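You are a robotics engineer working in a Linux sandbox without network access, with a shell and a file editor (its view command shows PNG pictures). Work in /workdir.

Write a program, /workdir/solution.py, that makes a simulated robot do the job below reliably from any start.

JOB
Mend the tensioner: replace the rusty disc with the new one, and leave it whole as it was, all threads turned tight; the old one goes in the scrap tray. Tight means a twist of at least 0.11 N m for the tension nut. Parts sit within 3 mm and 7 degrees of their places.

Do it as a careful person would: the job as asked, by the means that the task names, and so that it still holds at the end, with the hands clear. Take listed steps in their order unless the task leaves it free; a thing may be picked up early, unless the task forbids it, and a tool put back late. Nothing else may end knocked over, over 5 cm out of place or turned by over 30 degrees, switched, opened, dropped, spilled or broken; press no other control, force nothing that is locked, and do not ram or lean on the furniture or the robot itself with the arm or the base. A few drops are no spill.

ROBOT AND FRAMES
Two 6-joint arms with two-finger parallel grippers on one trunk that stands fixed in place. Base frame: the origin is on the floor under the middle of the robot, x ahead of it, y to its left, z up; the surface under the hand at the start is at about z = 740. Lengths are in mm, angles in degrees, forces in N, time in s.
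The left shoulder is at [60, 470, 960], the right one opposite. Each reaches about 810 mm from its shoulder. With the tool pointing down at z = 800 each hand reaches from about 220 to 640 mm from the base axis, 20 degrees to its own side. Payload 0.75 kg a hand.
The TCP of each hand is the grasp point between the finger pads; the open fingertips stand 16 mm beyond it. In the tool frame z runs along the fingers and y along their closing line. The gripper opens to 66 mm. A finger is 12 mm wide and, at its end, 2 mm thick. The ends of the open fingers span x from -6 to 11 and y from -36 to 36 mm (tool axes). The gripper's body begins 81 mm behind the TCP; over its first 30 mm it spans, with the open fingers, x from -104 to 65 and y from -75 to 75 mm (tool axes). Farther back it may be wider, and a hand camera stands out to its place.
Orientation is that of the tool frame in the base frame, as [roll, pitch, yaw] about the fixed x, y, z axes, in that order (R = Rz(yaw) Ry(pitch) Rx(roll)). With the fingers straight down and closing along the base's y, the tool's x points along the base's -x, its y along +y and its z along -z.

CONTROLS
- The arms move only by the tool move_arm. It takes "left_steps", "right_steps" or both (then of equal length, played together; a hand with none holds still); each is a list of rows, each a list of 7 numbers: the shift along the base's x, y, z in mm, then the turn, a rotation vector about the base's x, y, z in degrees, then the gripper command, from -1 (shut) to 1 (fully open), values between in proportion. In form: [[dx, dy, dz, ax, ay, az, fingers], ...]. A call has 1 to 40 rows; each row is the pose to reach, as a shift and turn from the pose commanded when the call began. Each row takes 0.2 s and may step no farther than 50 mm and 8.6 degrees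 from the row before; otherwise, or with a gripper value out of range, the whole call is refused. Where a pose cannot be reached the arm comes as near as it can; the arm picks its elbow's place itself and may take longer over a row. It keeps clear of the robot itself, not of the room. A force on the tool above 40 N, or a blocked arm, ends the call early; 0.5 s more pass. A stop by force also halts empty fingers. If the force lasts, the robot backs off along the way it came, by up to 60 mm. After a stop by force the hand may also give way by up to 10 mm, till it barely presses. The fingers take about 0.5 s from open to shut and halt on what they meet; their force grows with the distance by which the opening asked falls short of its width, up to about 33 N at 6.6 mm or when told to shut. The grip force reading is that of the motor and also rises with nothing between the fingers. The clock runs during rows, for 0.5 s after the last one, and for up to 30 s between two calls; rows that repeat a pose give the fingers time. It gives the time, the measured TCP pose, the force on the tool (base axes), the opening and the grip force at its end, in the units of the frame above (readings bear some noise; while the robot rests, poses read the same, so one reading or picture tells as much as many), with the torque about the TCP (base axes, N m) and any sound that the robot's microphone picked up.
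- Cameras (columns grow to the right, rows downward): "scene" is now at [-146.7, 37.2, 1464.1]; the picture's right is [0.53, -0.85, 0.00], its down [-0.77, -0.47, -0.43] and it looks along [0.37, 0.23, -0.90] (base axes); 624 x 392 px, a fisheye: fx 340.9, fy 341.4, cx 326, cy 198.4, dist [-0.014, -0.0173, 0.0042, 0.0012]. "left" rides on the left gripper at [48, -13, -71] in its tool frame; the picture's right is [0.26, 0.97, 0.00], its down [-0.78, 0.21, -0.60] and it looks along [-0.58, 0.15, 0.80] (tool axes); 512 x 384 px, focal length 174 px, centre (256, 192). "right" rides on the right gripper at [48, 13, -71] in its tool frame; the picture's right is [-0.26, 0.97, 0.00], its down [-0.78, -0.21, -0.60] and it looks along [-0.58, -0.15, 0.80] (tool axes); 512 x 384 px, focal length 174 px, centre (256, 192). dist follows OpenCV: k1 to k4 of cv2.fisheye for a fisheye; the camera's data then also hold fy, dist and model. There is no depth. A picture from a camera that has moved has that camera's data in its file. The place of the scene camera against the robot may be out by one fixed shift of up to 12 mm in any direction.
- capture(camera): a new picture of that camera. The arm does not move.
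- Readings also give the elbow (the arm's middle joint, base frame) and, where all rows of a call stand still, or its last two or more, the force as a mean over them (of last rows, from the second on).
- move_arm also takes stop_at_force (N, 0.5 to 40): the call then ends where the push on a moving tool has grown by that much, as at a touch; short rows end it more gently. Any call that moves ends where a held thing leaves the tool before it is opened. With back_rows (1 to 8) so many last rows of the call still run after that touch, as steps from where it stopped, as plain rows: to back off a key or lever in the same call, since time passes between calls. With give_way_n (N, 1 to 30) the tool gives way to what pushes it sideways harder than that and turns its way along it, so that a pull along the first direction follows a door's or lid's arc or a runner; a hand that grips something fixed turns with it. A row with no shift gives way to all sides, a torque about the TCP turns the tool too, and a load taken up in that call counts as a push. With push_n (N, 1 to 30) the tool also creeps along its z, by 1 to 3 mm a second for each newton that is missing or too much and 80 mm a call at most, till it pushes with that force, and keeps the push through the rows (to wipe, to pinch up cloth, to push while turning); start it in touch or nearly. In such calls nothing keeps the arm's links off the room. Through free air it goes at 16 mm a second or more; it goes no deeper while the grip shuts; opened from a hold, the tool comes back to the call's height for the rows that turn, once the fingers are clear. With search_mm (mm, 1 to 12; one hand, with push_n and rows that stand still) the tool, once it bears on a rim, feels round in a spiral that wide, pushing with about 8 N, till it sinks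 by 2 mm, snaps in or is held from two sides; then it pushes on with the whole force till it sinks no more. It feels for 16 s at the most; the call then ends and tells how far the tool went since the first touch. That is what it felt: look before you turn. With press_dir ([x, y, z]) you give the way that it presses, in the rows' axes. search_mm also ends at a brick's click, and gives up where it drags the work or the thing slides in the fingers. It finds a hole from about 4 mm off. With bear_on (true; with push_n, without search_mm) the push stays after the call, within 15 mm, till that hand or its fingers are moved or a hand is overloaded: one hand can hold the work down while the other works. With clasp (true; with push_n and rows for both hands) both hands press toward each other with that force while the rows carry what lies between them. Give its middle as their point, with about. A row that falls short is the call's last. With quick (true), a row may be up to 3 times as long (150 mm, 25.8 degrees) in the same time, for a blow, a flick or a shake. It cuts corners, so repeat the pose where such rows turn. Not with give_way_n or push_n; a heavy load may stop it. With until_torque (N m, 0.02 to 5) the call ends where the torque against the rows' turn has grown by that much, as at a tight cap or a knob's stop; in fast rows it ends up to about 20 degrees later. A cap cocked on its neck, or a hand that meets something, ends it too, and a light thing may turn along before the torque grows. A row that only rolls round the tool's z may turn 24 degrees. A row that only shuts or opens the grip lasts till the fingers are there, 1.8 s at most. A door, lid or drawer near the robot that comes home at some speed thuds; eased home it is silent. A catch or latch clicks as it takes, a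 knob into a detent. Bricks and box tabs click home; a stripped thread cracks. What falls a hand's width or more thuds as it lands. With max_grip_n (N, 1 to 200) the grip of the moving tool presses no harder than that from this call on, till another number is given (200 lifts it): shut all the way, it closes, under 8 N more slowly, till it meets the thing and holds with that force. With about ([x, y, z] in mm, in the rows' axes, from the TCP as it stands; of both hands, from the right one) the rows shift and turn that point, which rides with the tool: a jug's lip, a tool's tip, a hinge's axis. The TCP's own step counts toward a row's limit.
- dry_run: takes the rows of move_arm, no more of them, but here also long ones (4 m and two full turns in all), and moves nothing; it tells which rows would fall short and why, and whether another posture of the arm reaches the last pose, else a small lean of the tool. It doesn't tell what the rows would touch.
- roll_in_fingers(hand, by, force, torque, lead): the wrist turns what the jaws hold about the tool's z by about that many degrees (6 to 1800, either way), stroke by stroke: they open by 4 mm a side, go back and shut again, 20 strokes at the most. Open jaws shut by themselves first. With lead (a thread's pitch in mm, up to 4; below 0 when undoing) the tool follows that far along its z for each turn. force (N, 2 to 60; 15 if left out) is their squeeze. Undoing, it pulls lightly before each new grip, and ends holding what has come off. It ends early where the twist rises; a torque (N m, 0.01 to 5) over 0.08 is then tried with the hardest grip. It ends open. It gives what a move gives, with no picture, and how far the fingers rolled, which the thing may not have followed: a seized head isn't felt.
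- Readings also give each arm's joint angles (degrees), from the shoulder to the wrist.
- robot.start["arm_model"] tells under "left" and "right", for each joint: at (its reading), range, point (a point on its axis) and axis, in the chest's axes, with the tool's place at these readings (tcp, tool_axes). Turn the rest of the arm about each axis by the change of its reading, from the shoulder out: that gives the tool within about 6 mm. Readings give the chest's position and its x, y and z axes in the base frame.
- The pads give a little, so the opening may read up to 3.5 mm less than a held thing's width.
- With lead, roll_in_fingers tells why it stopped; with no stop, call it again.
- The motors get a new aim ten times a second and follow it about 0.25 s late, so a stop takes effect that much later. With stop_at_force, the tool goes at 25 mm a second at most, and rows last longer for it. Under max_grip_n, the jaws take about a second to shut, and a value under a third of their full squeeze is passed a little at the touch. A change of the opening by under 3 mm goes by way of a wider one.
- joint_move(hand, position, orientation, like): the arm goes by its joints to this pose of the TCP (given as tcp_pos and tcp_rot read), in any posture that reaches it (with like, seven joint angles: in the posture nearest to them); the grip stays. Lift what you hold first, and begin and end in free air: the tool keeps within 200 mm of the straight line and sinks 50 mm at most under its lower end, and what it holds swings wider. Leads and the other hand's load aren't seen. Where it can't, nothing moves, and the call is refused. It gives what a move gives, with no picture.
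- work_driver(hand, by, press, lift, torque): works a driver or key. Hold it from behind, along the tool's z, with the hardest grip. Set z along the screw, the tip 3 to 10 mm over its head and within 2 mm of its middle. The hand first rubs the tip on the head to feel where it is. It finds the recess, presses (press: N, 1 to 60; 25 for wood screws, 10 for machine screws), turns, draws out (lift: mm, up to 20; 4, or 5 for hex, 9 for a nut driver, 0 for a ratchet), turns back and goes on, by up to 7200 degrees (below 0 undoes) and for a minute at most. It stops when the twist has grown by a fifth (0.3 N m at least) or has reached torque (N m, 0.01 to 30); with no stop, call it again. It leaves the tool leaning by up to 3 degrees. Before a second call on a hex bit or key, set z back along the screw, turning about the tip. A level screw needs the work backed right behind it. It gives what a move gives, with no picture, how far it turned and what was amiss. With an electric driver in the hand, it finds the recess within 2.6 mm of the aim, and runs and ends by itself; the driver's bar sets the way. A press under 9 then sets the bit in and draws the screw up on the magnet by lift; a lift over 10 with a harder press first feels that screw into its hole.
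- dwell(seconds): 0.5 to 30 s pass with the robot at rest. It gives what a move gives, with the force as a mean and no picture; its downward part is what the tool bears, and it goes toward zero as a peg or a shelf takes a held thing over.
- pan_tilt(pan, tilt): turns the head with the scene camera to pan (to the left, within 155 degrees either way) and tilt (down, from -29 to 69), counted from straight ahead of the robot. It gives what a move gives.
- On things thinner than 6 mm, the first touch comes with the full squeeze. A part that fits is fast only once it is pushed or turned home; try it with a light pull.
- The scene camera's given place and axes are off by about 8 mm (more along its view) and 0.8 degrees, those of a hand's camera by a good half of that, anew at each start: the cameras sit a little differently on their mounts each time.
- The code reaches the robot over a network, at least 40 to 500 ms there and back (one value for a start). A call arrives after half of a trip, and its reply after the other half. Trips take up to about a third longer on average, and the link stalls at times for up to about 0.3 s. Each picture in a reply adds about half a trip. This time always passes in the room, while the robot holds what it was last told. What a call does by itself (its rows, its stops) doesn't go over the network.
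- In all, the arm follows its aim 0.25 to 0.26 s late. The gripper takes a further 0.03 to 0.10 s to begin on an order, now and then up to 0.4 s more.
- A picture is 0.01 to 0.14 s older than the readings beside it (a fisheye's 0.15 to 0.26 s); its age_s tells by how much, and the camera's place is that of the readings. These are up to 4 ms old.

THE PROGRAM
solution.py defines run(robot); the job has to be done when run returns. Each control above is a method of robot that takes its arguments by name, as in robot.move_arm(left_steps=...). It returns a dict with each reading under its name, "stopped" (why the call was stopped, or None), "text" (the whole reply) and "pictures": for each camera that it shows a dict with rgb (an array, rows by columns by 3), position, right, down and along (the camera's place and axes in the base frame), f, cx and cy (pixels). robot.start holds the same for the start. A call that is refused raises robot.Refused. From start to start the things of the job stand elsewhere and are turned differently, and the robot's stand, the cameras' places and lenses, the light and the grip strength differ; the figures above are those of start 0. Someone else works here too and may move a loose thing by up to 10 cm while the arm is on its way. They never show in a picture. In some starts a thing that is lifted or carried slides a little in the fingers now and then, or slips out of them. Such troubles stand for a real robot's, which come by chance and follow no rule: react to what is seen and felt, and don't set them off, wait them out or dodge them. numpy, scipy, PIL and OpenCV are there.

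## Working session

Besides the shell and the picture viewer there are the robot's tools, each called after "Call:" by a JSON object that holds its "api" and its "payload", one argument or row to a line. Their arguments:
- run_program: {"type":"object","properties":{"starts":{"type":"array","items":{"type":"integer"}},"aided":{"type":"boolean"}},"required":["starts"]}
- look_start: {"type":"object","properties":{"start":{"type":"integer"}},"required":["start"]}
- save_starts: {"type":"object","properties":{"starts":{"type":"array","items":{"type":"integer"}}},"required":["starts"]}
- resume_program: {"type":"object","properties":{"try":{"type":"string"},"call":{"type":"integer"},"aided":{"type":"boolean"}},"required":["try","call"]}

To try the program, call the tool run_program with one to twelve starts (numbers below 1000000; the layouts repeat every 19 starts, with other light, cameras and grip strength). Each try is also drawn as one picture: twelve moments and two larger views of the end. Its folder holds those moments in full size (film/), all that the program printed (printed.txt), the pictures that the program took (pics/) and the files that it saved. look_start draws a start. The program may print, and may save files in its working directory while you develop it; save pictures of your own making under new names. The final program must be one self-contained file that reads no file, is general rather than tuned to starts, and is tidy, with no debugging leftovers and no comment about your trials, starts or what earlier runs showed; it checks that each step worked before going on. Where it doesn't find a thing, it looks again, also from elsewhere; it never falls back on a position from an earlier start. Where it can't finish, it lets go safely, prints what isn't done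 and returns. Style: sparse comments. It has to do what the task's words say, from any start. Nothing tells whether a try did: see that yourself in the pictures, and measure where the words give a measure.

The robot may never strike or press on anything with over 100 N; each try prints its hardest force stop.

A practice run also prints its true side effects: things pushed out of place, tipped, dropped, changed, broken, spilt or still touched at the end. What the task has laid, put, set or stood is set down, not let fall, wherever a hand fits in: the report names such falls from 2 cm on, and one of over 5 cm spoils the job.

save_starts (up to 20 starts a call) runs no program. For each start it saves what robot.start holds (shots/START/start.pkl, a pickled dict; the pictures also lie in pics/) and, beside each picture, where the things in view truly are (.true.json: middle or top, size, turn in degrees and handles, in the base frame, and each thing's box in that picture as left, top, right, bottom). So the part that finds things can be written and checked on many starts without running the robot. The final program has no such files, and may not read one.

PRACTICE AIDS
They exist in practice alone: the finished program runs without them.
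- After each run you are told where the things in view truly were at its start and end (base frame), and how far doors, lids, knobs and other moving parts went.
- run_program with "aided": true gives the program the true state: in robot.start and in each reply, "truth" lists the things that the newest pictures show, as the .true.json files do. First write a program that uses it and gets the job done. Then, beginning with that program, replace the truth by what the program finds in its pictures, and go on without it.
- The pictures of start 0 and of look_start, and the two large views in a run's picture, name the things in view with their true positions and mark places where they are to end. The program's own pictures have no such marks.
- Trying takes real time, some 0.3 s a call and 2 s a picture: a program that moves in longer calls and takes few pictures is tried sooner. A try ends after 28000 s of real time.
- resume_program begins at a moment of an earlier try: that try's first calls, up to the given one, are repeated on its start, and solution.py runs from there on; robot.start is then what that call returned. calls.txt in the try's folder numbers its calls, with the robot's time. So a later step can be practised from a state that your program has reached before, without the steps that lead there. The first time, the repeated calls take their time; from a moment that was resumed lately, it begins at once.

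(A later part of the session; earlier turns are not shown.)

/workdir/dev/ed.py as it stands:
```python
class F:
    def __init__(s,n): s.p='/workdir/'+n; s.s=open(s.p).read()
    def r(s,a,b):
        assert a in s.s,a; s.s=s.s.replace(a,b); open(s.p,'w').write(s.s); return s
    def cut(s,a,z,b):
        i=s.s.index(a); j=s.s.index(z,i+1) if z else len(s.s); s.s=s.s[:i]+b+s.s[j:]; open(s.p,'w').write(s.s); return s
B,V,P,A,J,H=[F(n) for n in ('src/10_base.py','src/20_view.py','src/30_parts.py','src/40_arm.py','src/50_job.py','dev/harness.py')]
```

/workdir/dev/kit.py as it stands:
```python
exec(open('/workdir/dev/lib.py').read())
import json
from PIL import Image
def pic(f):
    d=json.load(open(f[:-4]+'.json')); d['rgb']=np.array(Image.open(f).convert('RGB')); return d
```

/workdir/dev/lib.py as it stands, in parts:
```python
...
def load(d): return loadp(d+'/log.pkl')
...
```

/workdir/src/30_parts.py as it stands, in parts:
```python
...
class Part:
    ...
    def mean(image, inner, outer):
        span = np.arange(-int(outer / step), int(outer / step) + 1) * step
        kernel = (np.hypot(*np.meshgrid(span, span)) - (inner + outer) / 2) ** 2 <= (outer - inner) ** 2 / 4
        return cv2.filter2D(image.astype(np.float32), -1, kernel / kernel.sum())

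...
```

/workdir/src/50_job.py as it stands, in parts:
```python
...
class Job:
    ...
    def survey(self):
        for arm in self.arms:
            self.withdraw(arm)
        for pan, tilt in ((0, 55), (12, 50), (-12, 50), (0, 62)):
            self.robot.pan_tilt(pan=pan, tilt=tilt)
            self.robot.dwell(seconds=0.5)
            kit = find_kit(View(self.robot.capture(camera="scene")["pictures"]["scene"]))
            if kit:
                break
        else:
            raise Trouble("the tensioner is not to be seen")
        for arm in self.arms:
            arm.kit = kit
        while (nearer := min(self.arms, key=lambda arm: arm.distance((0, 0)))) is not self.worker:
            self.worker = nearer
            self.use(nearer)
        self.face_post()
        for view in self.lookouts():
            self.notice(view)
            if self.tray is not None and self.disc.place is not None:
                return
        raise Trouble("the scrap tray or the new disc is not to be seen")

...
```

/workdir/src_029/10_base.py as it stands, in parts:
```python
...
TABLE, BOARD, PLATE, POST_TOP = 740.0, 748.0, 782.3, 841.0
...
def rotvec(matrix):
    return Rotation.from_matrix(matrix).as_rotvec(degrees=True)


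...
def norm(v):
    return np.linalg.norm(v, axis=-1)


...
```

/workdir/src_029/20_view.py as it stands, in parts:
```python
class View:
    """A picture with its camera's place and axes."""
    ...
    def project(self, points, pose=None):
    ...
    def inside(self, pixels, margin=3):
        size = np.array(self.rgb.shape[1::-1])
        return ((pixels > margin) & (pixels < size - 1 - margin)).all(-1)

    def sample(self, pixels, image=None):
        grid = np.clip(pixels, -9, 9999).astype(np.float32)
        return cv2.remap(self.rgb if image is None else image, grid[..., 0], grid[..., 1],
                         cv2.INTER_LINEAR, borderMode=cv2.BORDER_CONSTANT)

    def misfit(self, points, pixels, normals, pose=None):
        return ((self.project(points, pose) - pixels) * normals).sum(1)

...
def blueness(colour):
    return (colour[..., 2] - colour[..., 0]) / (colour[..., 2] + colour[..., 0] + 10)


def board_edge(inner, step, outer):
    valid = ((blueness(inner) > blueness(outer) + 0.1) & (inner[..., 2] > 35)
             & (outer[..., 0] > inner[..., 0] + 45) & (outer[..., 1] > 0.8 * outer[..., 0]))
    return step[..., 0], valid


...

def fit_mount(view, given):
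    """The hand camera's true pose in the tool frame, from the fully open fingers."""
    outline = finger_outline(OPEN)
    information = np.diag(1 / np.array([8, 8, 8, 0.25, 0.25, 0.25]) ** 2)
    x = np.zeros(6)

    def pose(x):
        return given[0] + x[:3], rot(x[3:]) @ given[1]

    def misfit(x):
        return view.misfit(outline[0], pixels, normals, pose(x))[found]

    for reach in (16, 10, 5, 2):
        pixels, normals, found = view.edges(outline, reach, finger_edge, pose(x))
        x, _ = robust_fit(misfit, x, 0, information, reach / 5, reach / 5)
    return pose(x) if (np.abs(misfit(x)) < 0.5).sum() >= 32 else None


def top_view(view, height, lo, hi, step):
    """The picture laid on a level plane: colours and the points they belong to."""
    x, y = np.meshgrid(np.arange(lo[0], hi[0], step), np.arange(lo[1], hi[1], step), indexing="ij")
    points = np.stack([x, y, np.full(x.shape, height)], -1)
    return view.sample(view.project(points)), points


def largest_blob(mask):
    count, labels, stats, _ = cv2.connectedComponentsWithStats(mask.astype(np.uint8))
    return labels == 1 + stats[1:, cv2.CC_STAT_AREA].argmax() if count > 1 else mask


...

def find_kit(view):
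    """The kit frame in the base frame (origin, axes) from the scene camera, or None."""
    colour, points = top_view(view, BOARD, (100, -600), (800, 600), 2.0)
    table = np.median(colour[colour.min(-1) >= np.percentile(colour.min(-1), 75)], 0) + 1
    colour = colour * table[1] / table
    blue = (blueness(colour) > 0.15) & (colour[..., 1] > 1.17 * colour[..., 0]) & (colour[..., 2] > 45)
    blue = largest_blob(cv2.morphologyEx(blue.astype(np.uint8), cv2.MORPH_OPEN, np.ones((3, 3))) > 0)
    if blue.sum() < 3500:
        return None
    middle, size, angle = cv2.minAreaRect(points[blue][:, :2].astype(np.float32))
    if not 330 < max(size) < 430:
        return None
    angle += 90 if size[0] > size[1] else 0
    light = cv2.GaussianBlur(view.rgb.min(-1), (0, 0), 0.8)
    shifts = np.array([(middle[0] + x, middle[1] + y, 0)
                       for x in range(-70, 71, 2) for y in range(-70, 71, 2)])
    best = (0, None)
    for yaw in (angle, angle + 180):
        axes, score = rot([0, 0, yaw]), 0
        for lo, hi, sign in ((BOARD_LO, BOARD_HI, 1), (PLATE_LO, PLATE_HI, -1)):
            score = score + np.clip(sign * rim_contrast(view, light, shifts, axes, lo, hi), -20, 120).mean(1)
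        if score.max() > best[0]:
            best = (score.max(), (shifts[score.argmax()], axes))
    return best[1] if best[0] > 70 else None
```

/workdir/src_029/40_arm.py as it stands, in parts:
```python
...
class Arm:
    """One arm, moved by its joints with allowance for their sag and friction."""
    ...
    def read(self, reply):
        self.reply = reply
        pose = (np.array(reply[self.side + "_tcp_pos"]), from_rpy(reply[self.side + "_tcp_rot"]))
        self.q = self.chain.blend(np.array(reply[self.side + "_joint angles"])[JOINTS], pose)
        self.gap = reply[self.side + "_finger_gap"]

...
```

```bash
cd /workdir; cat >> dev/kit.py <<'E'
POST={0:(340,-10),1:(290,-110),2:(340,-60),3:(390,-10),4:(440,40),5:(490,90),6:(490,90),7:(390,-10),8:(340,-60),9:(440,-10),10:(340,-10),11:(490,90),12:(390,-10),13:(440,-60),14:(390,-10),15:(340,40),16:(390,40),17:(490,-60),18:(390,90)}
E
cat > dev/light.py <<'E'
exec(open('/workdir/dev/kit.py').read())
out={}
dirs={int(d.split('/')[-1]):d for d in glob.glob('/workdir/shots/*')}
for d in sorted(glob.glob('/workdir/runs/0[23]*')): dirs.setdefault(int(d.split('start')[1]),d)
for s,d in sorted(dirs.items()):
    for cam in ('scene','left','right'):
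        f=d+f'/pics/000_{cam}.png'
        v=View(pic(f)); P=np.r_[POST[s%19],0]
        g=np.array([(x,y,BOARD) for x in range(-115,56,5) for y in range(-175,176,5) if x<-60 or y>80])+P
        px=v.project(g); c=v.sample(px[None])[0]; ok=v.inside(px)&(blueness(c)>0.04)&(c[:,2]>40)&(c[:,1]>1.08*c[:,0])
        t=np.array([(x,y,TABLE) for x in range(-100,56,5) for y in (-260,-240,240,260)])+P
        pt=v.project(t); ct=v.sample(pt[None])[0]; okt=v.inside(pt)&(ct.min(-1)>80)
        hp=v.rgb.mean(-1)-cv2.GaussianBlur(v.rgb.mean(-1),(0,0),1.5)
        nz=np.median(np.abs(v.sample(px.round()[None],hp)[0][ok])) if ok.sum()>20 else np.nan
        L=v.rgb.mean(-1); g1=np.hypot(*np.gradient(L)); g2=np.hypot(*np.gradient(cv2.GaussianBlur(L,(0,0),2)))
        sharp=np.percentile(g1,99.8)/np.percentile(g2,99.8)
        out[s,cam]=dict(n=ok.sum(),board=np.median(c[ok],0) if ok.sum()>20 else np.full(3,np.nan),hi=np.percentile(c[ok,1],90) if ok.sum()>20 else np.nan,table=np.median(ct[okt],0) if okt.sum()>5 else np.full(3,np.nan),noise=nz,sharp=sharp,dark=np.percentile(v.rgb.max(-1),10),f=f)
pickle.dump(out,open('/tmp/light.pkl','wb'))
E
python3 dev/light.py; python3 - <<'E'
import pickle,numpy as np
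np.set_printoptions(suppress=True,linewidth=220,precision=2)
o=pickle.load(open('/tmp/light.pkl','rb'))
F={'G':lambda r:r['board'][1],'hi':lambda r:r['hi'],'G/R':lambda r:r['board'][1]/r['board'][0],'blue':lambda r:(r['board'][2]-r['board'][0])/(r['board'][2]+r['board'][0]+10),'table':lambda r:r['table'][1],'noise':lambda r:r['noise'],'sharp':lambda r:r['sharp'],'dark':lambda r:r['dark']}
for cams in (('scene',),('left','right')):
    print(cams,sum(np.isnan(r['board'][0]) for k,r in o.items() if k[1] in cams))
    for n,f in F.items():
        l=sorted((f(r),k) for k,r in o.items() if k[1] in cams and np.isfinite(f(r)))
        p=lambda l:' '.join('%.2f:%d%s'%(v,k[0],k[1][0]) for v,k in l)
        print(' ',n,p(l[:5]),'| %.2f |'%l[len(l)//2][0],p(l[-5:]))
E
```

```text
('scene',) 0
  G 46.78:18s 65.38:365s 71.12:129s 74.04:210s 76.94:419s | 98.38 | 123.13:31337s 126.84:415s 130.50:214s 149.46:320s 166.76:424242s
  hi 49.00:18s 70.31:365s 81.19:129s 83.03:14s 84.06:419s | 107.50 | 131.06:31337s 135.98:214s 138.86:415s 166.84:320s 188.17:424242s
  G/R 1.14:218s 1.19:208s 1.24:117s 1.25:326s 1.25:308s | 1.35 | 1.44:390s 1.46:422s 1.46:384s 1.51:394s 1.52:454s
  blue 0.10:218s 0.10:208s 0.15:205s 0.15:117s 0.16:326s | 0.23 | 0.29:390s 0.29:398s 0.29:353s 0.30:454s 0.31:394s
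  table 107.37:18s 178.06:365s 188.44:129s 202.88:428s 203.57:455s | 242.15 | 254.88:317s 254.89:442s 254.90:411s 254.90:331s 254.97:309s
  noise 0.47:305s 0.48:439s 0.48:324s 0.48:205s 0.48:18s | 0.61 | 0.84:31337s 0.88:334s 0.92:410s 0.93:320s 1.10:424242s
  sharp 2.20:18s 2.21:404s 2.23:418s 2.25:8s 2.25:391s | 2.58 | 3.08:315s 3.12:424242s 3.12:114s 3.17:410s 3.18:441s
  dark 16.00:18s 27.00:365s 32.00:129s 33.00:313s 33.00:428s | 47.00 | 64.00:449s 67.00:21s 74.00:336s 75.00:320s 82.00:424242s
('left', 'right') 5
  G 46.47:400r 57.82:343l 60.00:350r 60.34:210l 61.04:5007r | 83.31 | 114.62:310r 115.51:213r 115.54:334r 117.35:353l 118.04:412r
  hi 48.69:400r 62.75:343l 68.33:21r 69.69:381r 69.99:110l | 91.02 | 120.00:334r 120.55:342r 123.95:353l 124.32:213r 126.43:412r
  G/R 1.17:117r 1.18:325l 1.23:15r 1.23:414l 1.23:339l | 1.36 | 1.49:375l 1.49:130l 1.49:101r 1.50:11l 1.60:0r
  blue 0.11:117r 0.12:15r 0.13:15l 0.14:325l 0.14:339l | 0.23 | 0.30:365r 0.30:101r 0.30:213l 0.31:11l 0.34:0r
  table 164.29:400r 175.00:436l 176.37:110r 181.95:343l 182.50:21r | 219.03 | 254.85:212r 254.85:310r 254.86:438r 254.88:419r 254.91:335l
  noise 0.39:343l 0.40:324l 0.40:400l 0.40:387l 0.40:455l | 0.50 | 0.68:385r 0.70:31337r 0.72:119l 0.73:203r 0.82:347r
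  sharp 1.88:303r 1.89:349l 1.91:411l 1.91:332r 1.92:387l | 2.85 | 4.01:9l 4.02:1226r 4.04:202r 4.07:410l 4.10:431r
  dark 13.00:400r 14.00:13r 14.00:401r 14.00:435r 15.00:21r | 22.00 | 31.00:335l 32.00:0l 32.00:342r 33.00:349r 33.00:419l
```

```bash
cd /workdir && python3 - <<'E'
from PIL import Image
import glob
fs=['runs/030_start424242/pics/006_scene.png','runs/030_start424242/pics/000_scene.png','shots/18/pics/000_scene.png','shots/400/pics/000_right.png','shots/412/pics/000_right.png','shots/303/pics/000_right.png']
W=Image.new('RGB',(3*468,2*294))
for i,f in enumerate(fs):
    im=Image.open(f); W.paste(im.resize((im.width*3//4,im.height*3//4)),(i%3*468,i//3*294))
W.save('/tmp/a.png')
E
cat dev/tset.py; cat dev/mkset.py | head -40
```

```text
exec(open('/workdir/dev/lib.py').read())
import time
job=mkjob(); rng=np.random.default_rng(0); P={p.name:p for p in job.parts}
only=sys.argv[1] if len(sys.argv)>1 else ''
res={}; t0=time.time(); bad=[]; ims=[]
for d,names,x in loadp('/workdir/dev/set.pkl'):
    v=View.__new__(View); v.__dict__.update(x); v.rgb=v.rgb.astype(np.float32)
    for nme in names:
        p=P[nme]; t=truth(v,p); jit=np.r_[rng.normal(0,2.5,2),0]
        off=np.ptp(np.r_[floor(t[0]+(p.radius+1)*ring(UP,8)),BOARD])>0; near=norm(v.pose[0]-t[0])<150
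        if only=='off' and not off: continue
        f=fit_loose(v,p,t[0]+jit,True)
        e=None if f is None else (norm((f[0]-t[0])[:2]),abs(f[0][2]-t[0][2]),abs(angle_between(f[1],UP)-t[2]),f[2],stands_out(v,p,*f[:2]))
        res.setdefault((nme,off,near),[]).append(e)
        if e is None or e[0]>(2.5 if near else 5) or e[2]>12:
            bad.append((d,v.n,nme,off,near,e and np.round(e,2)))
            c=v.project(t[0]); half=int(174*22/norm(t[0]-v.pose[0])*1.7)
            pts=[] if f is None else [(v.project(rim_outline(p,f[0],f[1],v.pose[0])[0]),(0,0,255)),(v.project(hole_outline(p,f[0],f[1],v.pose[0])[0]),(0,255,0))]
            ims.append(cv2.resize(crop(v,c,half,200/(2*half+1),pts,label=f'{d[-7:]} {v.n}'),(200,200)))
for k,r in sorted(res.items()):
    g=np.array([e for e in r if e]); print(k,len(g),'/',len(r),*( ('med',np.median(g,0),'max',g.max(0)[:3],'min',g.min(0)[3:]) if len(g) else ()))
for b in bad[:30]: print(*b)
print(len(bad),'bad',time.time()-t0)
if ims: tile(ims[:30],6)
exec(open('/workdir/dev/lib.py').read())
job=mkjob(); rng=np.random.default_rng(0)
out=open('/workdir/dev/set.pkl','wb'); n=0; cnt={}
for d in sorted(sum([glob.glob('/workdir/runs/'+a+'_start*') for a in sys.argv[1:]],[])):
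    per={}
    for x in loadp(d+'/views.pkl'):
        v=View.__new__(View); v.__dict__.update(x)
        if not hasattr(v,'mask'): continue
        names=[]
        for p in job.parts:
            t=truth(v,p)
            if t is None or (v.held and v.held[0]==p.name) or t[0][2]>765: continue
            pts=t[0]+(p.radius+1)*ring(UP,8)
            if v.hidden(v.project(pts)).sum()>2 or unit(v.pose[0]-t[0])[2]<0.62 or norm(v.pose[0]-t[0])>340: continue
            rays=np.vstack([pts+s*(v.pose[0]-pts) for s in np.arange(0.05,0.7,0.03)])
            b=v.block
            if room(rays,np.array([(*b,0,0,18,851),(*b,40,55,0,768),(*b,30,45,0,785)]))<1: continue
            off=np.ptp(np.r_[floor(pts),BOARD])>0
            near=norm(v.pose[0]-t[0])<150
            key=(p.name,off,near); per[key]=per.get(key,0)+1
            if per[key]>(10 if off else 3) and rng.random()>0.05: continue
            names.append(p.name); cnt[key]=cnt.get(key,0)+1
        if names: pickle.dump((d[14:],names,x),out); n+=1
print(n,cnt)
```

View /tmp/a.png

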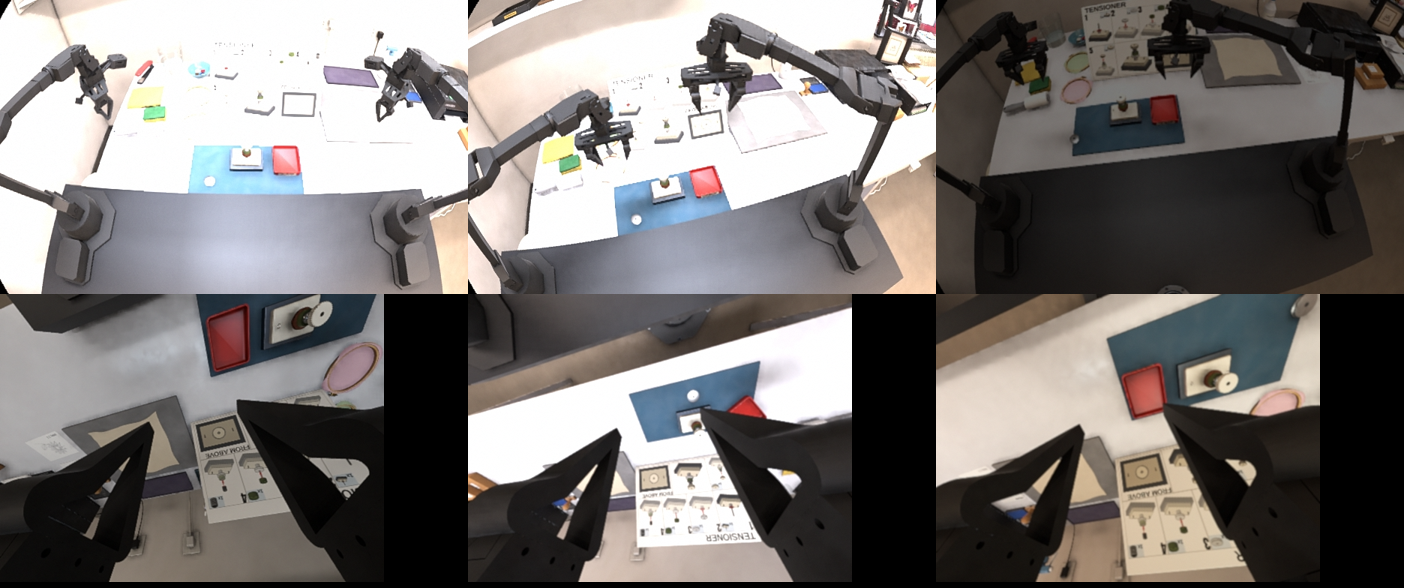

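```bash
cd /workdir && cat > dev/tkit.py <<'E'
exec(open('/workdir/dev/kit.py').read())
from multiprocessing import Pool
import time
cv2.setNumThreads(1)
def aug(rgb,gain,cast,sat):
    x=(rgb/255.)**2.2*gain*np.array(cast); x=np.clip(x,0,1)**(1/2.2)*255
    g=x.mean(-1,keepdims=True); return np.clip(g+sat*(x-g),0,255)
AUG={'plain':None,'bright':(2.5,(1,1,1),1),'warm':(1.3,(1.2,1,0.8),0.85),'cold':(1.3,(0.8,1,1.25),1.1),'dark':(0.2,(1,1,1),1)}
def one(a):
    s,f,m=a; p=pic(f)
    if AUG[m]: p['rgb']=aug(p['rgb'],*AUG[m])
    t=time.time(); k=find_kit(View(p))
    return (None if k is None else (norm(k[0][:2]-POST[s%19]),abs(rotvec(k[1])[2]))),time.time()-t
sets={}
seen={}
for d in sorted(glob.glob('/workdir/runs/0[23]*')):
    if glob.glob(d+'/pics/006_scene.png'): seen[int(d.split('start')[1])]=d+'/pics/006_scene.png'
for m in AUG: sets['run '+m]=[(s,f,m) for s,f in seen.items()]
if len(sys.argv)>1:
  for cam in ('scene','left','right'): sets['start '+cam]=[(s,f'/workdir/shots/{s}/pics/000_{cam}.png','plain') for s in range(300,460)]
with Pool() as P:
    for n,l in sets.items():
        r=P.map(one,l); e=np.array([x[0] for x in r if x[0]])
        print(n,len(e),'/',len(l),'median',np.median(e,0),'t %.1f'%max(x[1] for x in r),'miss',[a[0] for a,x in zip(l,r) if not x[0]][:8],'bad',[(a[0],*np.round(x[0]).tolist()) for a,x in zip(l,r) if x[0] and (x[0][0]>(60 if 'start' in n else 40) or x[0][1]>8)][:8])
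E
nproc; time python3 dev/tkit.py all; python3 - <<'E'
import pickle,numpy as np
o=pickle.load(open('/tmp/light.pkl','rb'))
F={'G':lambda r:r['board'][1],'G/R':lambda r:r['board'][1]/r['board'][0],'blue':lambda r:(r['board'][2]-r['board'][0])/(r['board'][2]+r['board'][0]+10),'table':lambda r:r['table'][1],'noise':lambda r:r['noise'],'sharp':lambda r:r['sharp'],'dark':lambda r:r['dark']}
for n,f in F.items():
    l=sorted((f(r),k) for k,r in o.items() if 300<=k[0]<460 and k[1]==('left' if k[0]%19 in (4,5,6,11,15,16,18) else 'right') and np.isfinite(f(r)))
    p=lambda l:' '.join('%.2f:%d'%(v,k[0]) for v,k in l)
    print(' ',n,p(l[:4]),'| %.2f |'%l[len(l)//2][0],p(l[-4:]))
E
```

```text
2
run plain 68 / 70 median [12.08  0.  ] t 0.2 miss [208, 218] bad []
run bright 64 / 70 median [11.27  0.  ] t 0.2 miss [111, 117, 205, 208, 218, 424242] bad []
run warm 8 / 70 median [10.57  0.17] t 0.2 miss [0, 1, 13, 4, 9, 11, 15, 17] bad []
run cold 67 / 70 median [12.06  0.  ] t 0.2 miss [109, 116, 213] bad []
run dark 62 / 70 median [11.72  0.32] t 0.2 miss [1, 18, 115, 117, 208, 210, 218, 424242] bad []
start scene 158 / 160 median [12.45  0.  ] t 0.2 miss [377, 458] bad []
start left 120 / 160 median [17.15  1.25] t 0.2 miss [300, 303, 305, 306, 312, 314, 319, 322] bad [(359, 47.0, 178.0), (416, 40.0, 179.0), (435, 43.0, 179.0)]
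start right 137 / 160 median [15.09  1.18] t 0.1 miss [304, 319, 324, 342, 343, 352, 359, 361] bad [(300, 11.0, 15.0), (312, 39.0, 15.0), (314, 21.0, 15.0), (345, 29.0, 15.0), (350, 28.0, 15.0), (353, 72.0, 176.0), (356, 46.0, 15.0), (357, 16.0, 15.0)]
  G 46.47:400 60.00:350 64.30:305 65.81:458 | 83.70 | 111.88:354 114.00:342 117.35:353 118.04:412
  G/R 1.23:414 1.23:339 1.24:360 1.26:361 | 1.36 | 1.44:435 1.44:415 1.45:455 1.47:400
  blue 0.14:339 0.15:414 0.15:303 0.15:377 | 0.23 | 0.28:347 0.29:398 0.29:450 0.29:302
  table 164.29:400 175.00:436 182.75:371 185.06:308 | 220.09 | 254.60:380 254.81:349 254.86:438 254.88:419
  noise 0.40:455 0.41:436 0.42:343 0.43:413 | 0.50 | 0.65:438 0.65:405 0.65:384 0.66:449
  sharp 1.91:332 1.93:340 1.94:307 1.94:366 | 2.81 | 3.89:302 3.98:304 4.07:410 4.10:431
  dark 13.00:400 14.00:401 14.00:435 15.00:363 | 22.00 | 30.00:409 30.00:412 32.00:342 33.00:349
real	1m7.289s
user	1m46.308s
sys	0m25.045s
```

```bash
cd /workdir && python3 - <<'E'
exec(open('dev/ed.py').read())
V.cut("def find_kit(view):","    angle += 90 if size",'''def find_kit(view):
    """The kit frame in the base frame (origin, axes) from the scene camera, or None."""
    colour, points = top_view(view, BOARD, (100, -600), (800, 600), 2.0)
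    tint = np.log(cv2.blur(colour, (3, 3)) + 10) @ [-1, 0.75, 0.25]
    blobs = [largest_blob(tint > least) for least in np.arange(0.02, 0.5, 0.025)]
    boxes = [cv2.minAreaRect(points[blob][:, :2].astype(np.float32)) for blob in blobs if blob.sum() > 3500]
    boxes = [box for box in boxes if 345 < max(box[1]) < 420 and min(box[1]) < 230]
    if not boxes:
        return None
    middle, size, angle = boxes[len(boxes) // 2]
''')
V.r("""    light = cv2.GaussianBlur(view.rgb.min(-1), (0, 0), 0.8)
""","""    light = cv2.GaussianBlur(view.rgb.min(-1), (0, 0), 0.8) * 240 / float(np.percentile(colour.min(-1), 85) + 1)
""")
E
time python3 dev/tkit.py all
```

```text
run plain 70 / 70 median [11.71  0.  ] t 0.2 miss [] bad []
run bright 69 / 70 median [11.82  0.  ] t 0.2 miss [424242] bad []
run warm 68 / 70 median [11.23  0.  ] t 0.2 miss [218, 424242] bad []
run cold 70 / 70 median [11.69  0.  ] t 0.3 miss [] bad []
run dark 70 / 70 median [11.53  0.  ] t 0.2 miss [] bad []
start scene 159 / 160 median [12.66  0.  ] t 0.2 miss [458] bad []
start left 143 / 160 median [17.03  1.25] t 0.1 miss [300, 303, 314, 325, 352, 353, 356, 376] bad [(359, 46.0, 178.0), (416, 39.0, 179.0), (435, 41.0, 179.0), (452, 61.0, 3.0)]
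start right 147 / 160 median [14.79  1.33] t 0.1 miss [304, 324, 352, 361, 362, 367, 381, 388] bad [(300, 12.0, 15.0), (314, 20.0, 15.0), (319, 10.0, 15.0), (350, 29.0, 15.0), (353, 72.0, 176.0), (356, 46.0, 15.0), (357, 9.0, 15.0), (359, 14.0, 165.0)]
real	1m24.181s
user	2m13.974s
sys	0m28.986s
```

```bash
cd /workdir && python3 - <<'E'
exec(open('dev/ed.py').read())
J.r("((0, 55), (12, 50), (-12, 50), (0, 62))","((0, 55), (12, 50), (-12, 45), (0, 62), (0, 38))")
V.r("blueness(outer) + 0.1) & (inner[..., 2] > 35)","blueness(outer) + 0.08) & (inner[..., 2] > 35)")
exec(open('/workdir/dev/kit.py').read())
res=[]
src=open('/workdir/src/20_view.py').read()
i=src.index('def fit_mount'); j=src.index('def top_view')
exec(src[i:j].replace("return pose(x) if (np.abs(misfit(x)) < 0.5).sum() >= 32 else None","return x,(np.abs(misfit(x)) < 0.5).sum()"))
for s in range(300,460):
    class R: start=pickle.load(open(f'/workdir/shots/{s}/start.pkl','rb'))
    for side in ('left','right'):
        a=Arm(R,side); res.append((a.mount[1],s,side,a.mount[0]))
res.sort(key=lambda r:r[0])
for r in res[:8]: print(*r)
X=np.array([r[3] for r in res]); print(np.median([r[0] for r in res]),X.mean(0),X.std(0),X.min(0),X.max(0))
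print([(r[1],r[2][0],r[3][:3].round()) for r in sorted(res,key=lambda r:-norm(r[3][:3]))[:8]])
E
dev/build.sh
```

```text
37 350 right [ 6.67 -8.08 -6.36  0.13  0.01  0.02]
38 404 right [-3.6   3.4  -3.19 -0.29  0.05  0.49]
39 309 right [ 0.98  1.95  0.87  0.03 -0.   -0.11]
41 382 left [-7.84 -1.83  2.11 -0.02  0.01 -0.19]
41 386 right [-7.66 -3.87  5.33  0.11 -0.01 -0.24]
41 429 right [ 3.31 -1.64 -6.24 -0.14  0.06  0.26]
41 436 right [-0.28  5.05 -5.51 -0.21 -0.01  0.31]
42 366 right [ 2.83  0.05  7.4  -0.34  0.07  0.47]
46.0 [ 0.56  0.3  -1.11 -0.02  0.01  0.03] [3.89 2.98 4.96 0.14 0.06 0.25] [-10.19  -8.39 -16.2   -0.39  -0.14  -0.72] [10.73  9.24 16.9   0.38  0.19  0.7 ]
[(453, 'l', array([-8., -0., 17.])), (344, 'l', array([  7.,  -2., -16.])), (452, 'r', array([  7.,   7., -13.])), (369, 'l', array([  9.,  -3., -13.])), (340, 'r', array([-2., -8., 13.])), (317, 'l', array([  6.,  -6., -12.])), (369, 'r', array([-3.,  5., 12.])), (305, 'r', array([  8.,   2., -10.]))]
```

Call:
{"api": "run_program", "payload": {
  "starts": [218,400,350,412,353,339,414,332,340,431,453,449],
  "aided": true
}}

```text
start 218: the program ran to its end; ended at 606 s after 360 calls; force stops 0; side effects: none; picture: runs/039_start218/film.png
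truly, at the start (base frame, mm): disc middle [345.0, 97.0, 753.0], turned 2.0 degrees; spring cup middle [440.0, -10.0, 814.0], turned -90.0 degrees; tension spring middle [440.0, -10.0, 826.0], turned -90.0 degrees; tension nut middle [440.0, -10.0, 843.0], turned -90.0 degrees; rusty disc middle [440.0, -10.0, 803.0], turned -90.0 degrees; scrap top [440.0, -145.0, 752.0], turned -90.0 degrees; scrap tray middle [440.0, -145.0, 759.0], turned -90.0 degrees; tensioner block middle [440.0, -10.0, 795.0], turned -90.0 degrees; service board middle [410.0, -10.0, 744.0], turned -90.0 degrees; tensioner leaflet middle [730.0, -85.0, 873.0], turned -90.0 degrees; embroidery hoop middle [604.0, 189.0, 744.0], turned -20.0 degrees; lint roller middle [560.0, 410.0, 766.0], turned -85.0 degrees
truly, at the end (base frame, mm): disc middle [419.0, -34.0, 803.0], turned -13.0 degrees; spring cup middle [419.0, -34.0, 814.0], turned -91.0 degrees; tension spring middle [419.0, -34.0, 826.0], turned -91.0 degrees; tension nut middle [419.0, -34.0, 843.0], turned 127.0 degrees; rusty disc middle [441.0, -144.0, 757.0], turned -87.0 degrees; scrap top [440.0, -145.0, 752.0], turned -90.0 degrees; lint roller middle [560.0, 410.0, 766.0], turned -85.0 degrees; scrap tray middle [440.0, -145.0, 759.0], turned -90.0 degrees; sponge middle [650.0, 360.0, 756.0]; embroidery hoop middle [604.0, 189.0, 744.0], turned -20.0 degrees
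The tensioner is mended, its nut tight at 0.19 N m, the rusty disc in the tray.

start 400: the program ran to its end; ended at 604 s after 311 calls; force stops 0; side effects: none; picture: runs/039_start400/film.png
truly, at the start (base frame, mm): disc middle [212.0, -50.0, 753.0], turned 152.0 degrees; spring cup middle [290.0, -110.0, 814.0], turned -90.0 degrees; tension spring middle [290.0, -110.0, 826.0], turned -90.0 degrees; tension nut middle [290.0, -110.0, 843.0], turned -90.0 degrees; rusty disc middle [290.0, -110.0, 803.0], turned -90.0 degrees; scrap top [290.0, -245.0, 752.0], turned -90.0 degrees; tensioner block middle [290.0, -110.0, 795.0], turned -90.0 degrees; embroidery hoop middle [454.0, 89.0, 744.0], turned -20.0 degrees; service board middle [260.0, -110.0, 744.0], turned -90.0 degrees; tensioner leaflet middle [580.0, -185.0, 873.0], turned -90.0 degrees; scrap tray middle [290.0, -245.0, 759.0], turned -90.0 degrees; lint roller middle [410.0, 310.0, 766.0], turned -85.0 degrees; sponge middle [500.0, 260.0, 756.0]; embroidery hoop middle [623.0, 103.0, 744.0], turned 40.0 degrees
truly, at the end (base frame, mm): spring cup middle [287.0, -112.0, 814.0], turned -90.0 degrees; tension spring middle [288.0, -112.0, 826.0], turned -33.0 degrees; tension nut middle [287.0, -112.0, 843.0], turned -107.0 degrees; rusty disc middle [291.0, -245.0, 757.0], turned -102.0 degrees; scrap top [290.0, -245.0, 752.0], turned -90.0 degrees; lint roller middle [410.0, 310.0, 766.0], turned -85.0 degrees; scrap tray middle [290.0, -245.0, 759.0], turned -90.0 degrees; sponge middle [500.0, 260.0, 756.0]; tensioner leaflet middle [580.0, -185.0, 873.0], turned -90.0 degrees; tensioner block middle [287.0, -112.0, 795.0], turned -91.0 degrees; folded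 fabric middle [620.0, 340.0, 748.0], turned -87.0 degrees; service board middle [260.0, -110.0, 744.0], turned -90.0 degrees; linen square middle [543.0, -623.0, 753.0], its own corners [[409.0, -490.0, 753.0], [417.0, -747.0, 759.0], [660.0, -748.0, 753.0], [654.0, -492.0, 759.0]], 100% lying open; wool pressing mat middle [540.0, -620.0, 746.0], turned -90.0 degrees; embroidery hoop middle [454.0, 89.0, 744.0], turned -20.0 degrees
The tensioner is mended, its nut tight at 0.19 N m, the rusty disc in the tray.

start 350: the program ran to its end; ended at 626 s after 351 calls; force stops 0; side effects: none; picture: runs/039_start350/film.png
truly, at the start (base frame, mm): disc middle [407.0, 135.0, 751.0], turned 40.0 degrees; spring cup middle [340.0, -60.0, 814.0], turned -90.0 degrees; tension spring middle [340.0, -60.0, 826.0], turned -90.0 degrees; tension nut middle [340.0, -60.0, 843.0], turned -90.0 degrees; rusty disc middle [340.0, -60.0, 803.0], turned -90.0 degrees; scrap top [340.0, -195.0, 752.0], turned -90.0 degrees; tensioner block middle [340.0, -60.0, 795.0], turned -90.0 degrees; service board middle [310.0, -60.0, 744.0], turned -90.0 degrees; scrap tray middle [340.0, -195.0, 759.0], turned -90.0 degrees; embroidery hoop middle [504.0, 139.0, 744.0], turned -20.0 degrees; tensioner leaflet middle [630.0, -135.0, 873.0], turned -90.0 degrees; lint roller middle [460.0, 360.0, 766.0], turned -85.0 degrees; sponge middle [550.0, 310.0, 756.0]; embroidery hoop middle [673.0, 152.0, 744.0], turned 40.0 degrees
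truly, at the end (base frame, mm): disc middle [340.0, -61.0, 803.0], turned 43.0 degrees; tension spring middle [340.0, -61.0, 826.0], turned 28.0 degrees; tension nut middle [339.0, -61.0, 843.0], turned -140.0 degrees; rusty disc middle [340.0, -195.0, 757.0], turned -101.0 degrees; scrap top [340.0, -195.0, 752.0], turned -90.0 degrees; lint roller middle [460.0, 360.0, 766.0], turned -85.0 degrees; scrap tray middle [340.0, -195.0, 759.0], turned -90.0 degrees; sponge middle [550.0, 310.0, 756.0]; linen square middle [593.0, -573.0, 753.0], its own corners [[459.0, -440.0, 753.0], [467.0, -697.0, 759.0], [710.0, -698.0, 753.0], [704.0, -442.0, 759.0]], 100% lying open; wool pressing mat middle [590.0, -570.0, 746.0], turned -90.0 degrees; embroidery hoop middle [504.0, 138.0, 744.0], turned -20.0 degrees; tensioner block middle [339.0, -61.0, 795.0], turned -92.0 degrees; folded fabric middle [670.0, 390.0, 748.0], turned -87.0 degrees; tensioner leaflet middle [630.0, -135.0, 873.0], turned -90.0 degrees; service board middle [310.0, -60.0, 744.0], turned -90.0 degrees
The tensioner is mended, its nut tight at 0.18 N m, the rusty disc in the tray.

start 412: the program ran to its end; ended at 609 s after 350 calls; force stops 0; side effects: none; picture: runs/039_start412/film.png
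truly, at the start (base frame, mm): disc middle [361.0, -54.0, 753.0], turned -164.0 degrees; spring cup middle [440.0, -60.0, 814.0], turned -90.0 degrees; tension spring middle [440.0, -60.0, 826.0], turned -90.0 degrees; tension nut middle [440.0, -60.0, 843.0], turned -90.0 degrees; rusty disc middle [440.0, -60.0, 803.0], turned -90.0 degrees; scrap top [463.0, 100.0, 752.0], turned 127.0 degrees; scrap tray middle [463.0, 100.0, 759.0], turned 127.0 degrees; tensioner block middle [440.0, -60.0, 795.0], turned -90.0 degrees; embroidery hoop middle [604.0, 139.0, 744.0], turned -20.0 degrees; service board middle [410.0, -60.0, 744.0], turned -90.0 degrees; lint roller middle [560.0, 360.0, 766.0], turned -85.0 degrees; sponge middle [650.0, 310.0, 756.0]
truly, at the end (base frame, mm): disc middle [432.0, -67.0, 803.0], turned -163.0 degrees; spring cup middle [432.0, -67.0, 814.0], turned -92.0 degrees; tension nut middle [432.0, -67.0, 843.0], turned -155.0 degrees; rusty disc middle [463.0, 99.0, 757.0], turned -60.0 degrees; scrap top [463.0, 100.0, 752.0], turned 127.0 degrees; lint roller middle [560.0, 360.0, 766.0], turned -85.0 degrees; scrap tray middle [463.0, 100.0, 759.0], turned 127.0 degrees; sponge middle [650.0, 310.0, 756.0]; tensioner block middle [432.0, -67.0, 795.0], turned -90.0 degrees; service board middle [410.0, -60.0, 744.0], turned -90.0 degrees
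The tensioner is mended, its nut tight at 0.21 N m, the rusty disc in the tray.

start 353: the program ran to its end; ended at 586 s after 354 calls; force stops 0; side effects: none; picture: runs/039_start353/film.png
truly, at the start (base frame, mm): disc middle [410.0, 77.0, 753.0], turned 30.0 degrees; spring cup middle [490.0, 90.0, 814.0], turned -90.0 degrees; tension nut middle [490.0, 90.0, 843.0], turned -90.0 degrees; rusty disc middle [490.0, 90.0, 803.0], turned -90.0 degrees; scrap top [494.0, 274.0, 752.0], turned -173.0 degrees; scrap tray middle [494.0, 274.0, 759.0], turned -173.0 degrees; tensioner block middle [490.0, 90.0, 795.0], turned -90.0 degrees; service board middle [460.0, 90.0, 744.0], turned -90.0 degrees; embroidery hoop middle [654.0, 289.0, 744.0], turned -20.0 degrees; lint roller middle [610.0, 510.0, 766.0], turned -85.0 degrees; sponge middle [700.0, 460.0, 756.0]
truly, at the end (base frame, mm): disc middle [490.0, 89.0, 803.0], turned 25.0 degrees; spring cup middle [491.0, 89.0, 814.0], turned -92.0 degrees; tension nut middle [490.0, 89.0, 843.0], turned 173.0 degrees; rusty disc middle [494.0, 273.0, 757.0], turned -73.0 degrees; scrap top [495.0, 273.0, 752.0], turned -173.0 degrees; scrap tray middle [495.0, 273.0, 759.0], turned -173.0 degrees; lint roller middle [610.0, 510.0, 766.0], turned -85.0 degrees; tensioner block middle [490.0, 89.0, 795.0], turned -92.0 degrees; service board middle [461.0, 89.0, 744.0], turned -90.0 degrees; embroidery hoop middle [654.0, 289.0, 744.0], turned -20.0 degrees
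The tensioner is mended, its nut tight at 0.19 N m, the rusty disc in the tray.

start 339: the program ran to its end; ended at 615 s after 325 calls; force stops 0; side effects: none; picture: runs/039_start339/film.png
truly, at the start (base frame, mm): disc middle [426.0, 169.0, 753.0], turned -64.0 degrees; spring cup middle [390.0, 40.0, 814.0], turned -90.0 degrees; tension spring middle [390.0, 40.0, 826.0], turned -90.0 degrees; tension nut middle [390.0, 40.0, 843.0], turned -90.0 degrees; rusty disc middle [390.0, 40.0, 803.0], turned -90.0 degrees; scrap top [390.0, -95.0, 752.0], turned -90.0 degrees; scrap tray middle [390.0, -95.0, 759.0], turned -90.0 degrees; tensioner block middle [390.0, 40.0, 795.0], turned -90.0 degrees; service board middle [360.0, 40.0, 744.0], turned -90.0 degrees; embroidery hoop middle [554.0, 239.0, 744.0], turned -20.0 degrees; lint roller middle [510.0, 460.0, 766.0], turned -85.0 degrees; tensioner leaflet middle [680.0, -35.0, 873.0], turned -90.0 degrees; sponge middle [600.0, 410.0, 756.0]
truly, at the end (base frame, mm): disc middle [390.0, 42.0, 803.0], turned -80.0 degrees; spring cup middle [389.0, 42.0, 814.0], turned -90.0 degrees; tension nut middle [389.0, 43.0, 843.0], turned 168.0 degrees; rusty disc middle [393.0, -98.0, 757.0], turned -85.0 degrees; scrap top [390.0, -95.0, 752.0], turned -90.0 degrees; lint roller middle [510.0, 460.0, 766.0], turned -85.0 degrees; sponge middle [600.0, 410.0, 756.0]; embroidery hoop middle [554.0, 239.0, 744.0], turned -20.0 degrees; scrap tray middle [390.0, -95.0, 759.0], turned -90.0 degrees; linen square middle [643.0, -473.0, 753.0], its own corners [[509.0, -340.0, 753.0], [517.0, -597.0, 759.0], [760.0, -598.0, 753.0], [754.0, -342.0, 759.0]], 100% lying open;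 wool pressing mat middle [640.0, -470.0, 746.0], turned -90.0 degrees; tensioner block middle [389.0, 43.0, 795.0], turned -91.0 degrees
The tensioner is mended, its nut tight at 0.16 N m, the rusty disc in the tray.

start 414: the program ran to its end; ended at 556 s after 328 calls; force stops 0; side effects: none; picture: runs/039_start414/film.png
truly, at the start (base frame, mm): disc middle [413.0, 147.0, 752.0], turned -38.0 degrees; spring cup middle [340.0, 40.0, 814.0], turned -90.0 degrees; tension spring middle [340.0, 40.0, 826.0], turned -90.0 degrees; tension nut middle [340.0, 40.0, 843.0], turned -90.0 degrees; rusty disc middle [340.0, 40.0, 803.0], turned -90.0 degrees; scrap top [340.0, -95.0, 752.0], turned -90.0 degrees; scrap tray middle [340.0, -95.0, 759.0], turned -90.0 degrees; tensioner block middle [340.0, 40.0, 795.0], turned -90.0 degrees; service board middle [310.0, 40.0, 744.0], turned -90.0 degrees; embroidery hoop middle [504.0, 239.0, 744.0], turned -20.0 degrees; lint roller middle [460.0, 460.0, 766.0], turned -85.0 degrees; tensioner leaflet middle [630.0, -35.0, 873.0], turned -90.0 degrees; sponge middle [550.0, 410.0, 756.0]; embroidery hoop middle [673.0, 252.0, 744.0], turned 40.0 degrees
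truly, at the end (base frame, mm): disc middle [341.0, 41.0, 803.0], turned -89.0 degrees; spring cup middle [341.0, 41.0, 814.0], turned -89.0 degrees; tension nut middle [340.0, 41.0, 843.0], turned -146.0 degrees; rusty disc middle [341.0, -95.0, 757.0], turned -97.0 degrees; scrap top [340.0, -95.0, 752.0], turned -90.0 degrees; lint roller middle [460.0, 460.0, 766.0], turned -85.0 degrees; sponge middle [550.0, 410.0, 756.0]; embroidery hoop middle [504.0, 239.0, 744.0], turned -20.0 degrees; linen square middle [593.0, -473.0, 753.0], its own corners [[459.0, -340.0, 753.0], [467.0, -597.0, 759.0], [710.0, -598.0, 753.0], [704.0, -342.0, 759.0]], 100% lying open; wool pressing mat middle [590.0, -470.0, 746.0], turned -90.0 degrees; scrap tray middle [340.0, -95.0, 759.0], turned -90.0 degrees; folded fabric middle [670.0, 490.0, 748.0], turned -87.0 degrees; tensioner block middle [340.0, 41.0, 795.0], turned -90.0 degrees
The tensioner is mended, its nut tight at 0.20 N m, the rusty disc in the tray.

start 332: the program ran to its end; ended at 628 s after 339 calls; force stops 0; side effects: none; picture: runs/039_start332/film.png
truly, at the start (base frame, mm): disc middle [345.0, 97.0, 753.0], turned 2.0 degrees; spring cup middle [440.0, -10.0, 814.0], turned -90.0 degrees; tension nut middle [440.0, -10.0, 843.0], turned -90.0 degrees; rusty disc middle [440.0, -10.0, 803.0], turned -90.0 degrees; scrap top [440.0, -145.0, 752.0], turned -90.0 degrees; scrap tray middle [440.0, -145.0, 759.0], turned -90.0 degrees; tensioner block middle [440.0, -10.0, 795.0], turned -90.0 degrees; service board middle [410.0, -10.0, 744.0], turned -90.0 degrees; tensioner leaflet middle [730.0, -85.0, 873.0], turned -90.0 degrees
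truly, at the end (base frame, mm): disc middle [420.0, -38.0, 803.0], turned -13.0 degrees; spring cup middle [419.0, -38.0, 814.0], turned -96.0 degrees; tension spring middle [419.0, -38.0, 826.0], turned -100.0 degrees; tension nut middle [420.0, -38.0, 843.0], turned 161.0 degrees; rusty disc middle [439.0, -145.0, 757.0], turned -90.0 degrees; scrap top [440.0, -145.0, 752.0], turned -90.0 degrees; lint roller middle [560.0, 410.0, 766.0], turned -85.0 degrees; scrap tray middle [440.0, -145.0, 759.0], turned -90.0 degrees; sponge middle [650.0, 360.0, 756.0]; embroidery hoop middle [604.0, 189.0, 744.0], turned -20.0 degrees
The tensioner is mended, its nut tight at 0.21 N m, the rusty disc in the tray.

start 340: the program ran to its end; ended at 658 s after 372 calls; force stops 0; side effects: none; picture: runs/039_start340/film.png
truly, at the start (base frame, mm): disc middle [484.0, 123.0, 753.0], turned 60.0 degrees; spring cup middle [490.0, -60.0, 814.0], turned -90.0 degrees; tension nut middle [490.0, -60.0, 843.0], turned -90.0 degrees; rusty disc middle [490.0, -60.0, 803.0], turned -90.0 degrees; scrap top [490.0, -195.0, 752.0], turned -90.0 degrees; scrap tray middle [490.0, -195.0, 759.0], turned -90.0 degrees; tensioner block middle [490.0, -60.0, 795.0], turned -90.0 degrees; service board middle [460.0, -60.0, 744.0], turned -90.0 degrees
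truly, at the end (base frame, mm): disc middle [475.0, -75.0, 803.0], turned 31.0 degrees; spring cup middle [475.0, -75.0, 814.0], turned -90.0 degrees; tension spring middle [476.0, -75.0, 826.0], turned -82.0 degrees; tension nut middle [476.0, -75.0, 843.0], turned -76.0 degrees; rusty disc middle [492.0, -197.0, 757.0], turned -79.0 degrees; scrap top [496.0, -198.0, 752.0], turned -89.0 degrees; scrap tray middle [496.0, -198.0, 759.0], turned -89.0 degrees; lint roller middle [610.0, 360.0, 766.0], turned -85.0 degrees; tensioner block middle [476.0, -75.0, 795.0], turned -90.0 degrees
The tensioner is mended, its nut tight at 0.19 N m, the rusty disc in the tray.

start 431: the program ran to its end; ended at 745 s after 336 calls; force stops 0; side effects: none; picture: runs/039_start431/film.png
truly, at the start (base frame, mm): disc middle [361.0, -54.0, 753.0], turned -164.0 degrees; spring cup middle [440.0, -60.0, 814.0], turned -90.0 degrees; tension nut middle [440.0, -60.0, 843.0], turned -90.0 degrees; rusty disc middle [440.0, -60.0, 803.0], turned -90.0 degrees; scrap top [463.0, 100.0, 752.0], turned 127.0 degrees; scrap tray middle [463.0, 100.0, 759.0], turned 127.0 degrees; tensioner block middle [440.0, -60.0, 795.0], turned -90.0 degrees; service board middle [410.0, -60.0, 744.0], turned -90.0 degrees; embroidery hoop middle [604.0, 139.0, 744.0], turned -20.0 degrees; lint roller middle [560.0, 360.0, 766.0], turned -85.0 degrees
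truly, at the end (base frame, mm): disc middle [436.0, -65.0, 803.0], turned -164.0 degrees; spring cup middle [436.0, -65.0, 814.0], turned -111.0 degrees; tension nut middle [436.0, -66.0, 843.0], turned -131.0 degrees; rusty disc middle [463.0, 98.0, 757.0], turned -60.0 degrees; scrap top [463.0, 100.0, 752.0], turned 127.0 degrees; lint roller middle [560.0, 360.0, 766.0], turned -85.0 degrees; scrap tray middle [463.0, 100.0, 759.0], turned 127.0 degrees; sponge middle [650.0, 310.0, 756.0]; tensioner block middle [436.0, -66.0, 795.0], turned -91.0 degrees; service board middle [410.0, -60.0, 744.0], turned -90.0 degrees
The tensioner is mended, its nut tight at 0.21 N m, the rusty disc in the tray.

start 453: the program ran to its end; ended at 658 s after 366 calls; force stops 0; side effects: none; picture: runs/039_start453/film.png
truly, at the start (base frame, mm): disc middle [426.0, 169.0, 753.0], turned -64.0 degrees; spring cup middle [390.0, 40.0, 814.0], turned -90.0 degrees; tension spring middle [390.0, 40.0, 826.0], turned -90.0 degrees; tension nut middle [390.0, 40.0, 843.0], turned -90.0 degrees; rusty disc middle [390.0, 40.0, 803.0], turned -90.0 degrees; scrap top [390.0, -95.0, 752.0], turned -90.0 degrees; scrap tray middle [390.0, -95.0, 759.0], turned -90.0 degrees; tensioner block middle [390.0, 40.0, 795.0], turned -90.0 degrees; service board middle [360.0, 40.0, 744.0], turned -90.0 degrees; embroidery hoop middle [554.0, 239.0, 744.0], turned -20.0 degrees; lint roller middle [510.0, 460.0, 766.0], turned -85.0 degrees; sponge middle [600.0, 410.0, 756.0]; tensioner leaflet middle [680.0, -35.0, 873.0], turned -90.0 degrees; embroidery hoop middle [723.0, 253.0, 744.0], turned 40.0 degrees
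truly, at the end (base frame, mm): disc middle [390.0, 41.0, 803.0], turned -79.0 degrees; spring cup middle [390.0, 42.0, 814.0], turned -88.0 degrees; tension nut middle [390.0, 41.0, 843.0], turned -153.0 degrees; rusty disc middle [390.0, -94.0, 757.0], turned -83.0 degrees; scrap top [391.0, -95.0, 752.0], turned -90.0 degrees; lint roller middle [510.0, 460.0, 766.0], turned -85.0 degrees; sponge middle [600.0, 410.0, 756.0]; embroidery hoop middle [554.0, 239.0, 744.0], turned -20.0 degrees; scrap tray middle [391.0, -95.0, 759.0], turned -90.0 degrees; linen square middle [643.0, -473.0, 753.0], its own corners [[509.0, -340.0, 753.0], [517.0, -597.0, 759.0], [760.0, -598.0, 753.0], [754.0, -342.0, 759.0]], 100% lying open; wool pressing mat middle [640.0, -470.0, 746.0], turned -90.0 degrees; tensioner block middle [390.0, 41.0, 795.0], turned -92.0 degrees
The tensioner is mended, its nut tight at 0.17 N m, the rusty disc in the tray.

start 449: the program ran to its end; ended at 614 s after 336 calls; force stops 0; side effects: none; picture: runs/039_start449/film.png
truly, at the start (base frame, mm): disc middle [304.0, 107.0, 753.0], turned 150.0 degrees; spring cup middle [390.0, -10.0, 814.0], turned -90.0 degrees; tension spring middle [390.0, -10.0, 826.0], turned -90.0 degrees; tension nut middle [390.0, -10.0, 843.0], turned -90.0 degrees; rusty disc middle [390.0, -10.0, 803.0], turned -90.0 degrees; scrap top [390.0, -145.0, 752.0], turned -90.0 degrees; tensioner block middle [390.0, -10.0, 795.0], turned -90.0 degrees; service board middle [360.0, -10.0, 744.0], turned -90.0 degrees; embroidery hoop middle [554.0, 189.0, 744.0], turned -20.0 degrees; scrap tray middle [390.0, -145.0, 759.0], turned -90.0 degrees; lint roller middle [510.0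, 410.0, 766.0], turned -85.0 degrees; sponge middle [600.0, 360.0, 756.0]; tensioner leaflet middle [680.0, -85.0, 873.0], turned -90.0 degrees; embroidery hoop middle [723.0, 202.0, 744.0], turned 40.0 degrees
truly, at the end (base frame, mm): disc middle [391.0, -12.0, 803.0], turned 135.0 degrees; spring cup middle [390.0, -11.0, 814.0], turned -82.0 degrees; tension spring middle [390.0, -11.0, 826.0], turned -95.0 degrees; tension nut middle [390.0, -12.0, 843.0], turned -147.0 degrees; rusty disc middle [390.0, -145.0, 757.0], turned -100.0 degrees; scrap top [390.0, -145.0, 752.0], turned -90.0 degrees; lint roller middle [510.0, 410.0, 766.0], turned -85.0 degrees; scrap tray middle [390.0, -145.0, 759.0], turned -90.0 degrees; sponge middle [600.0, 360.0, 756.0]; embroidery hoop middle [554.0, 189.0, 744.0], turned -20.0 degrees; linen square middle [643.0, -523.0, 753.0], its own corners [[509.0, -390.0, 753.0], [517.0, -647.0, 759.0], [760.0, -648.0, 753.0], [754.0, -392.0, 759.0]], 100% lying open; wool pressing mat middle [640.0, -520.0, 746.0], turned -90.0 degrees
The tensioner is mended, its nut tight at 0.19 N m, the rusty disc in the tray.
```

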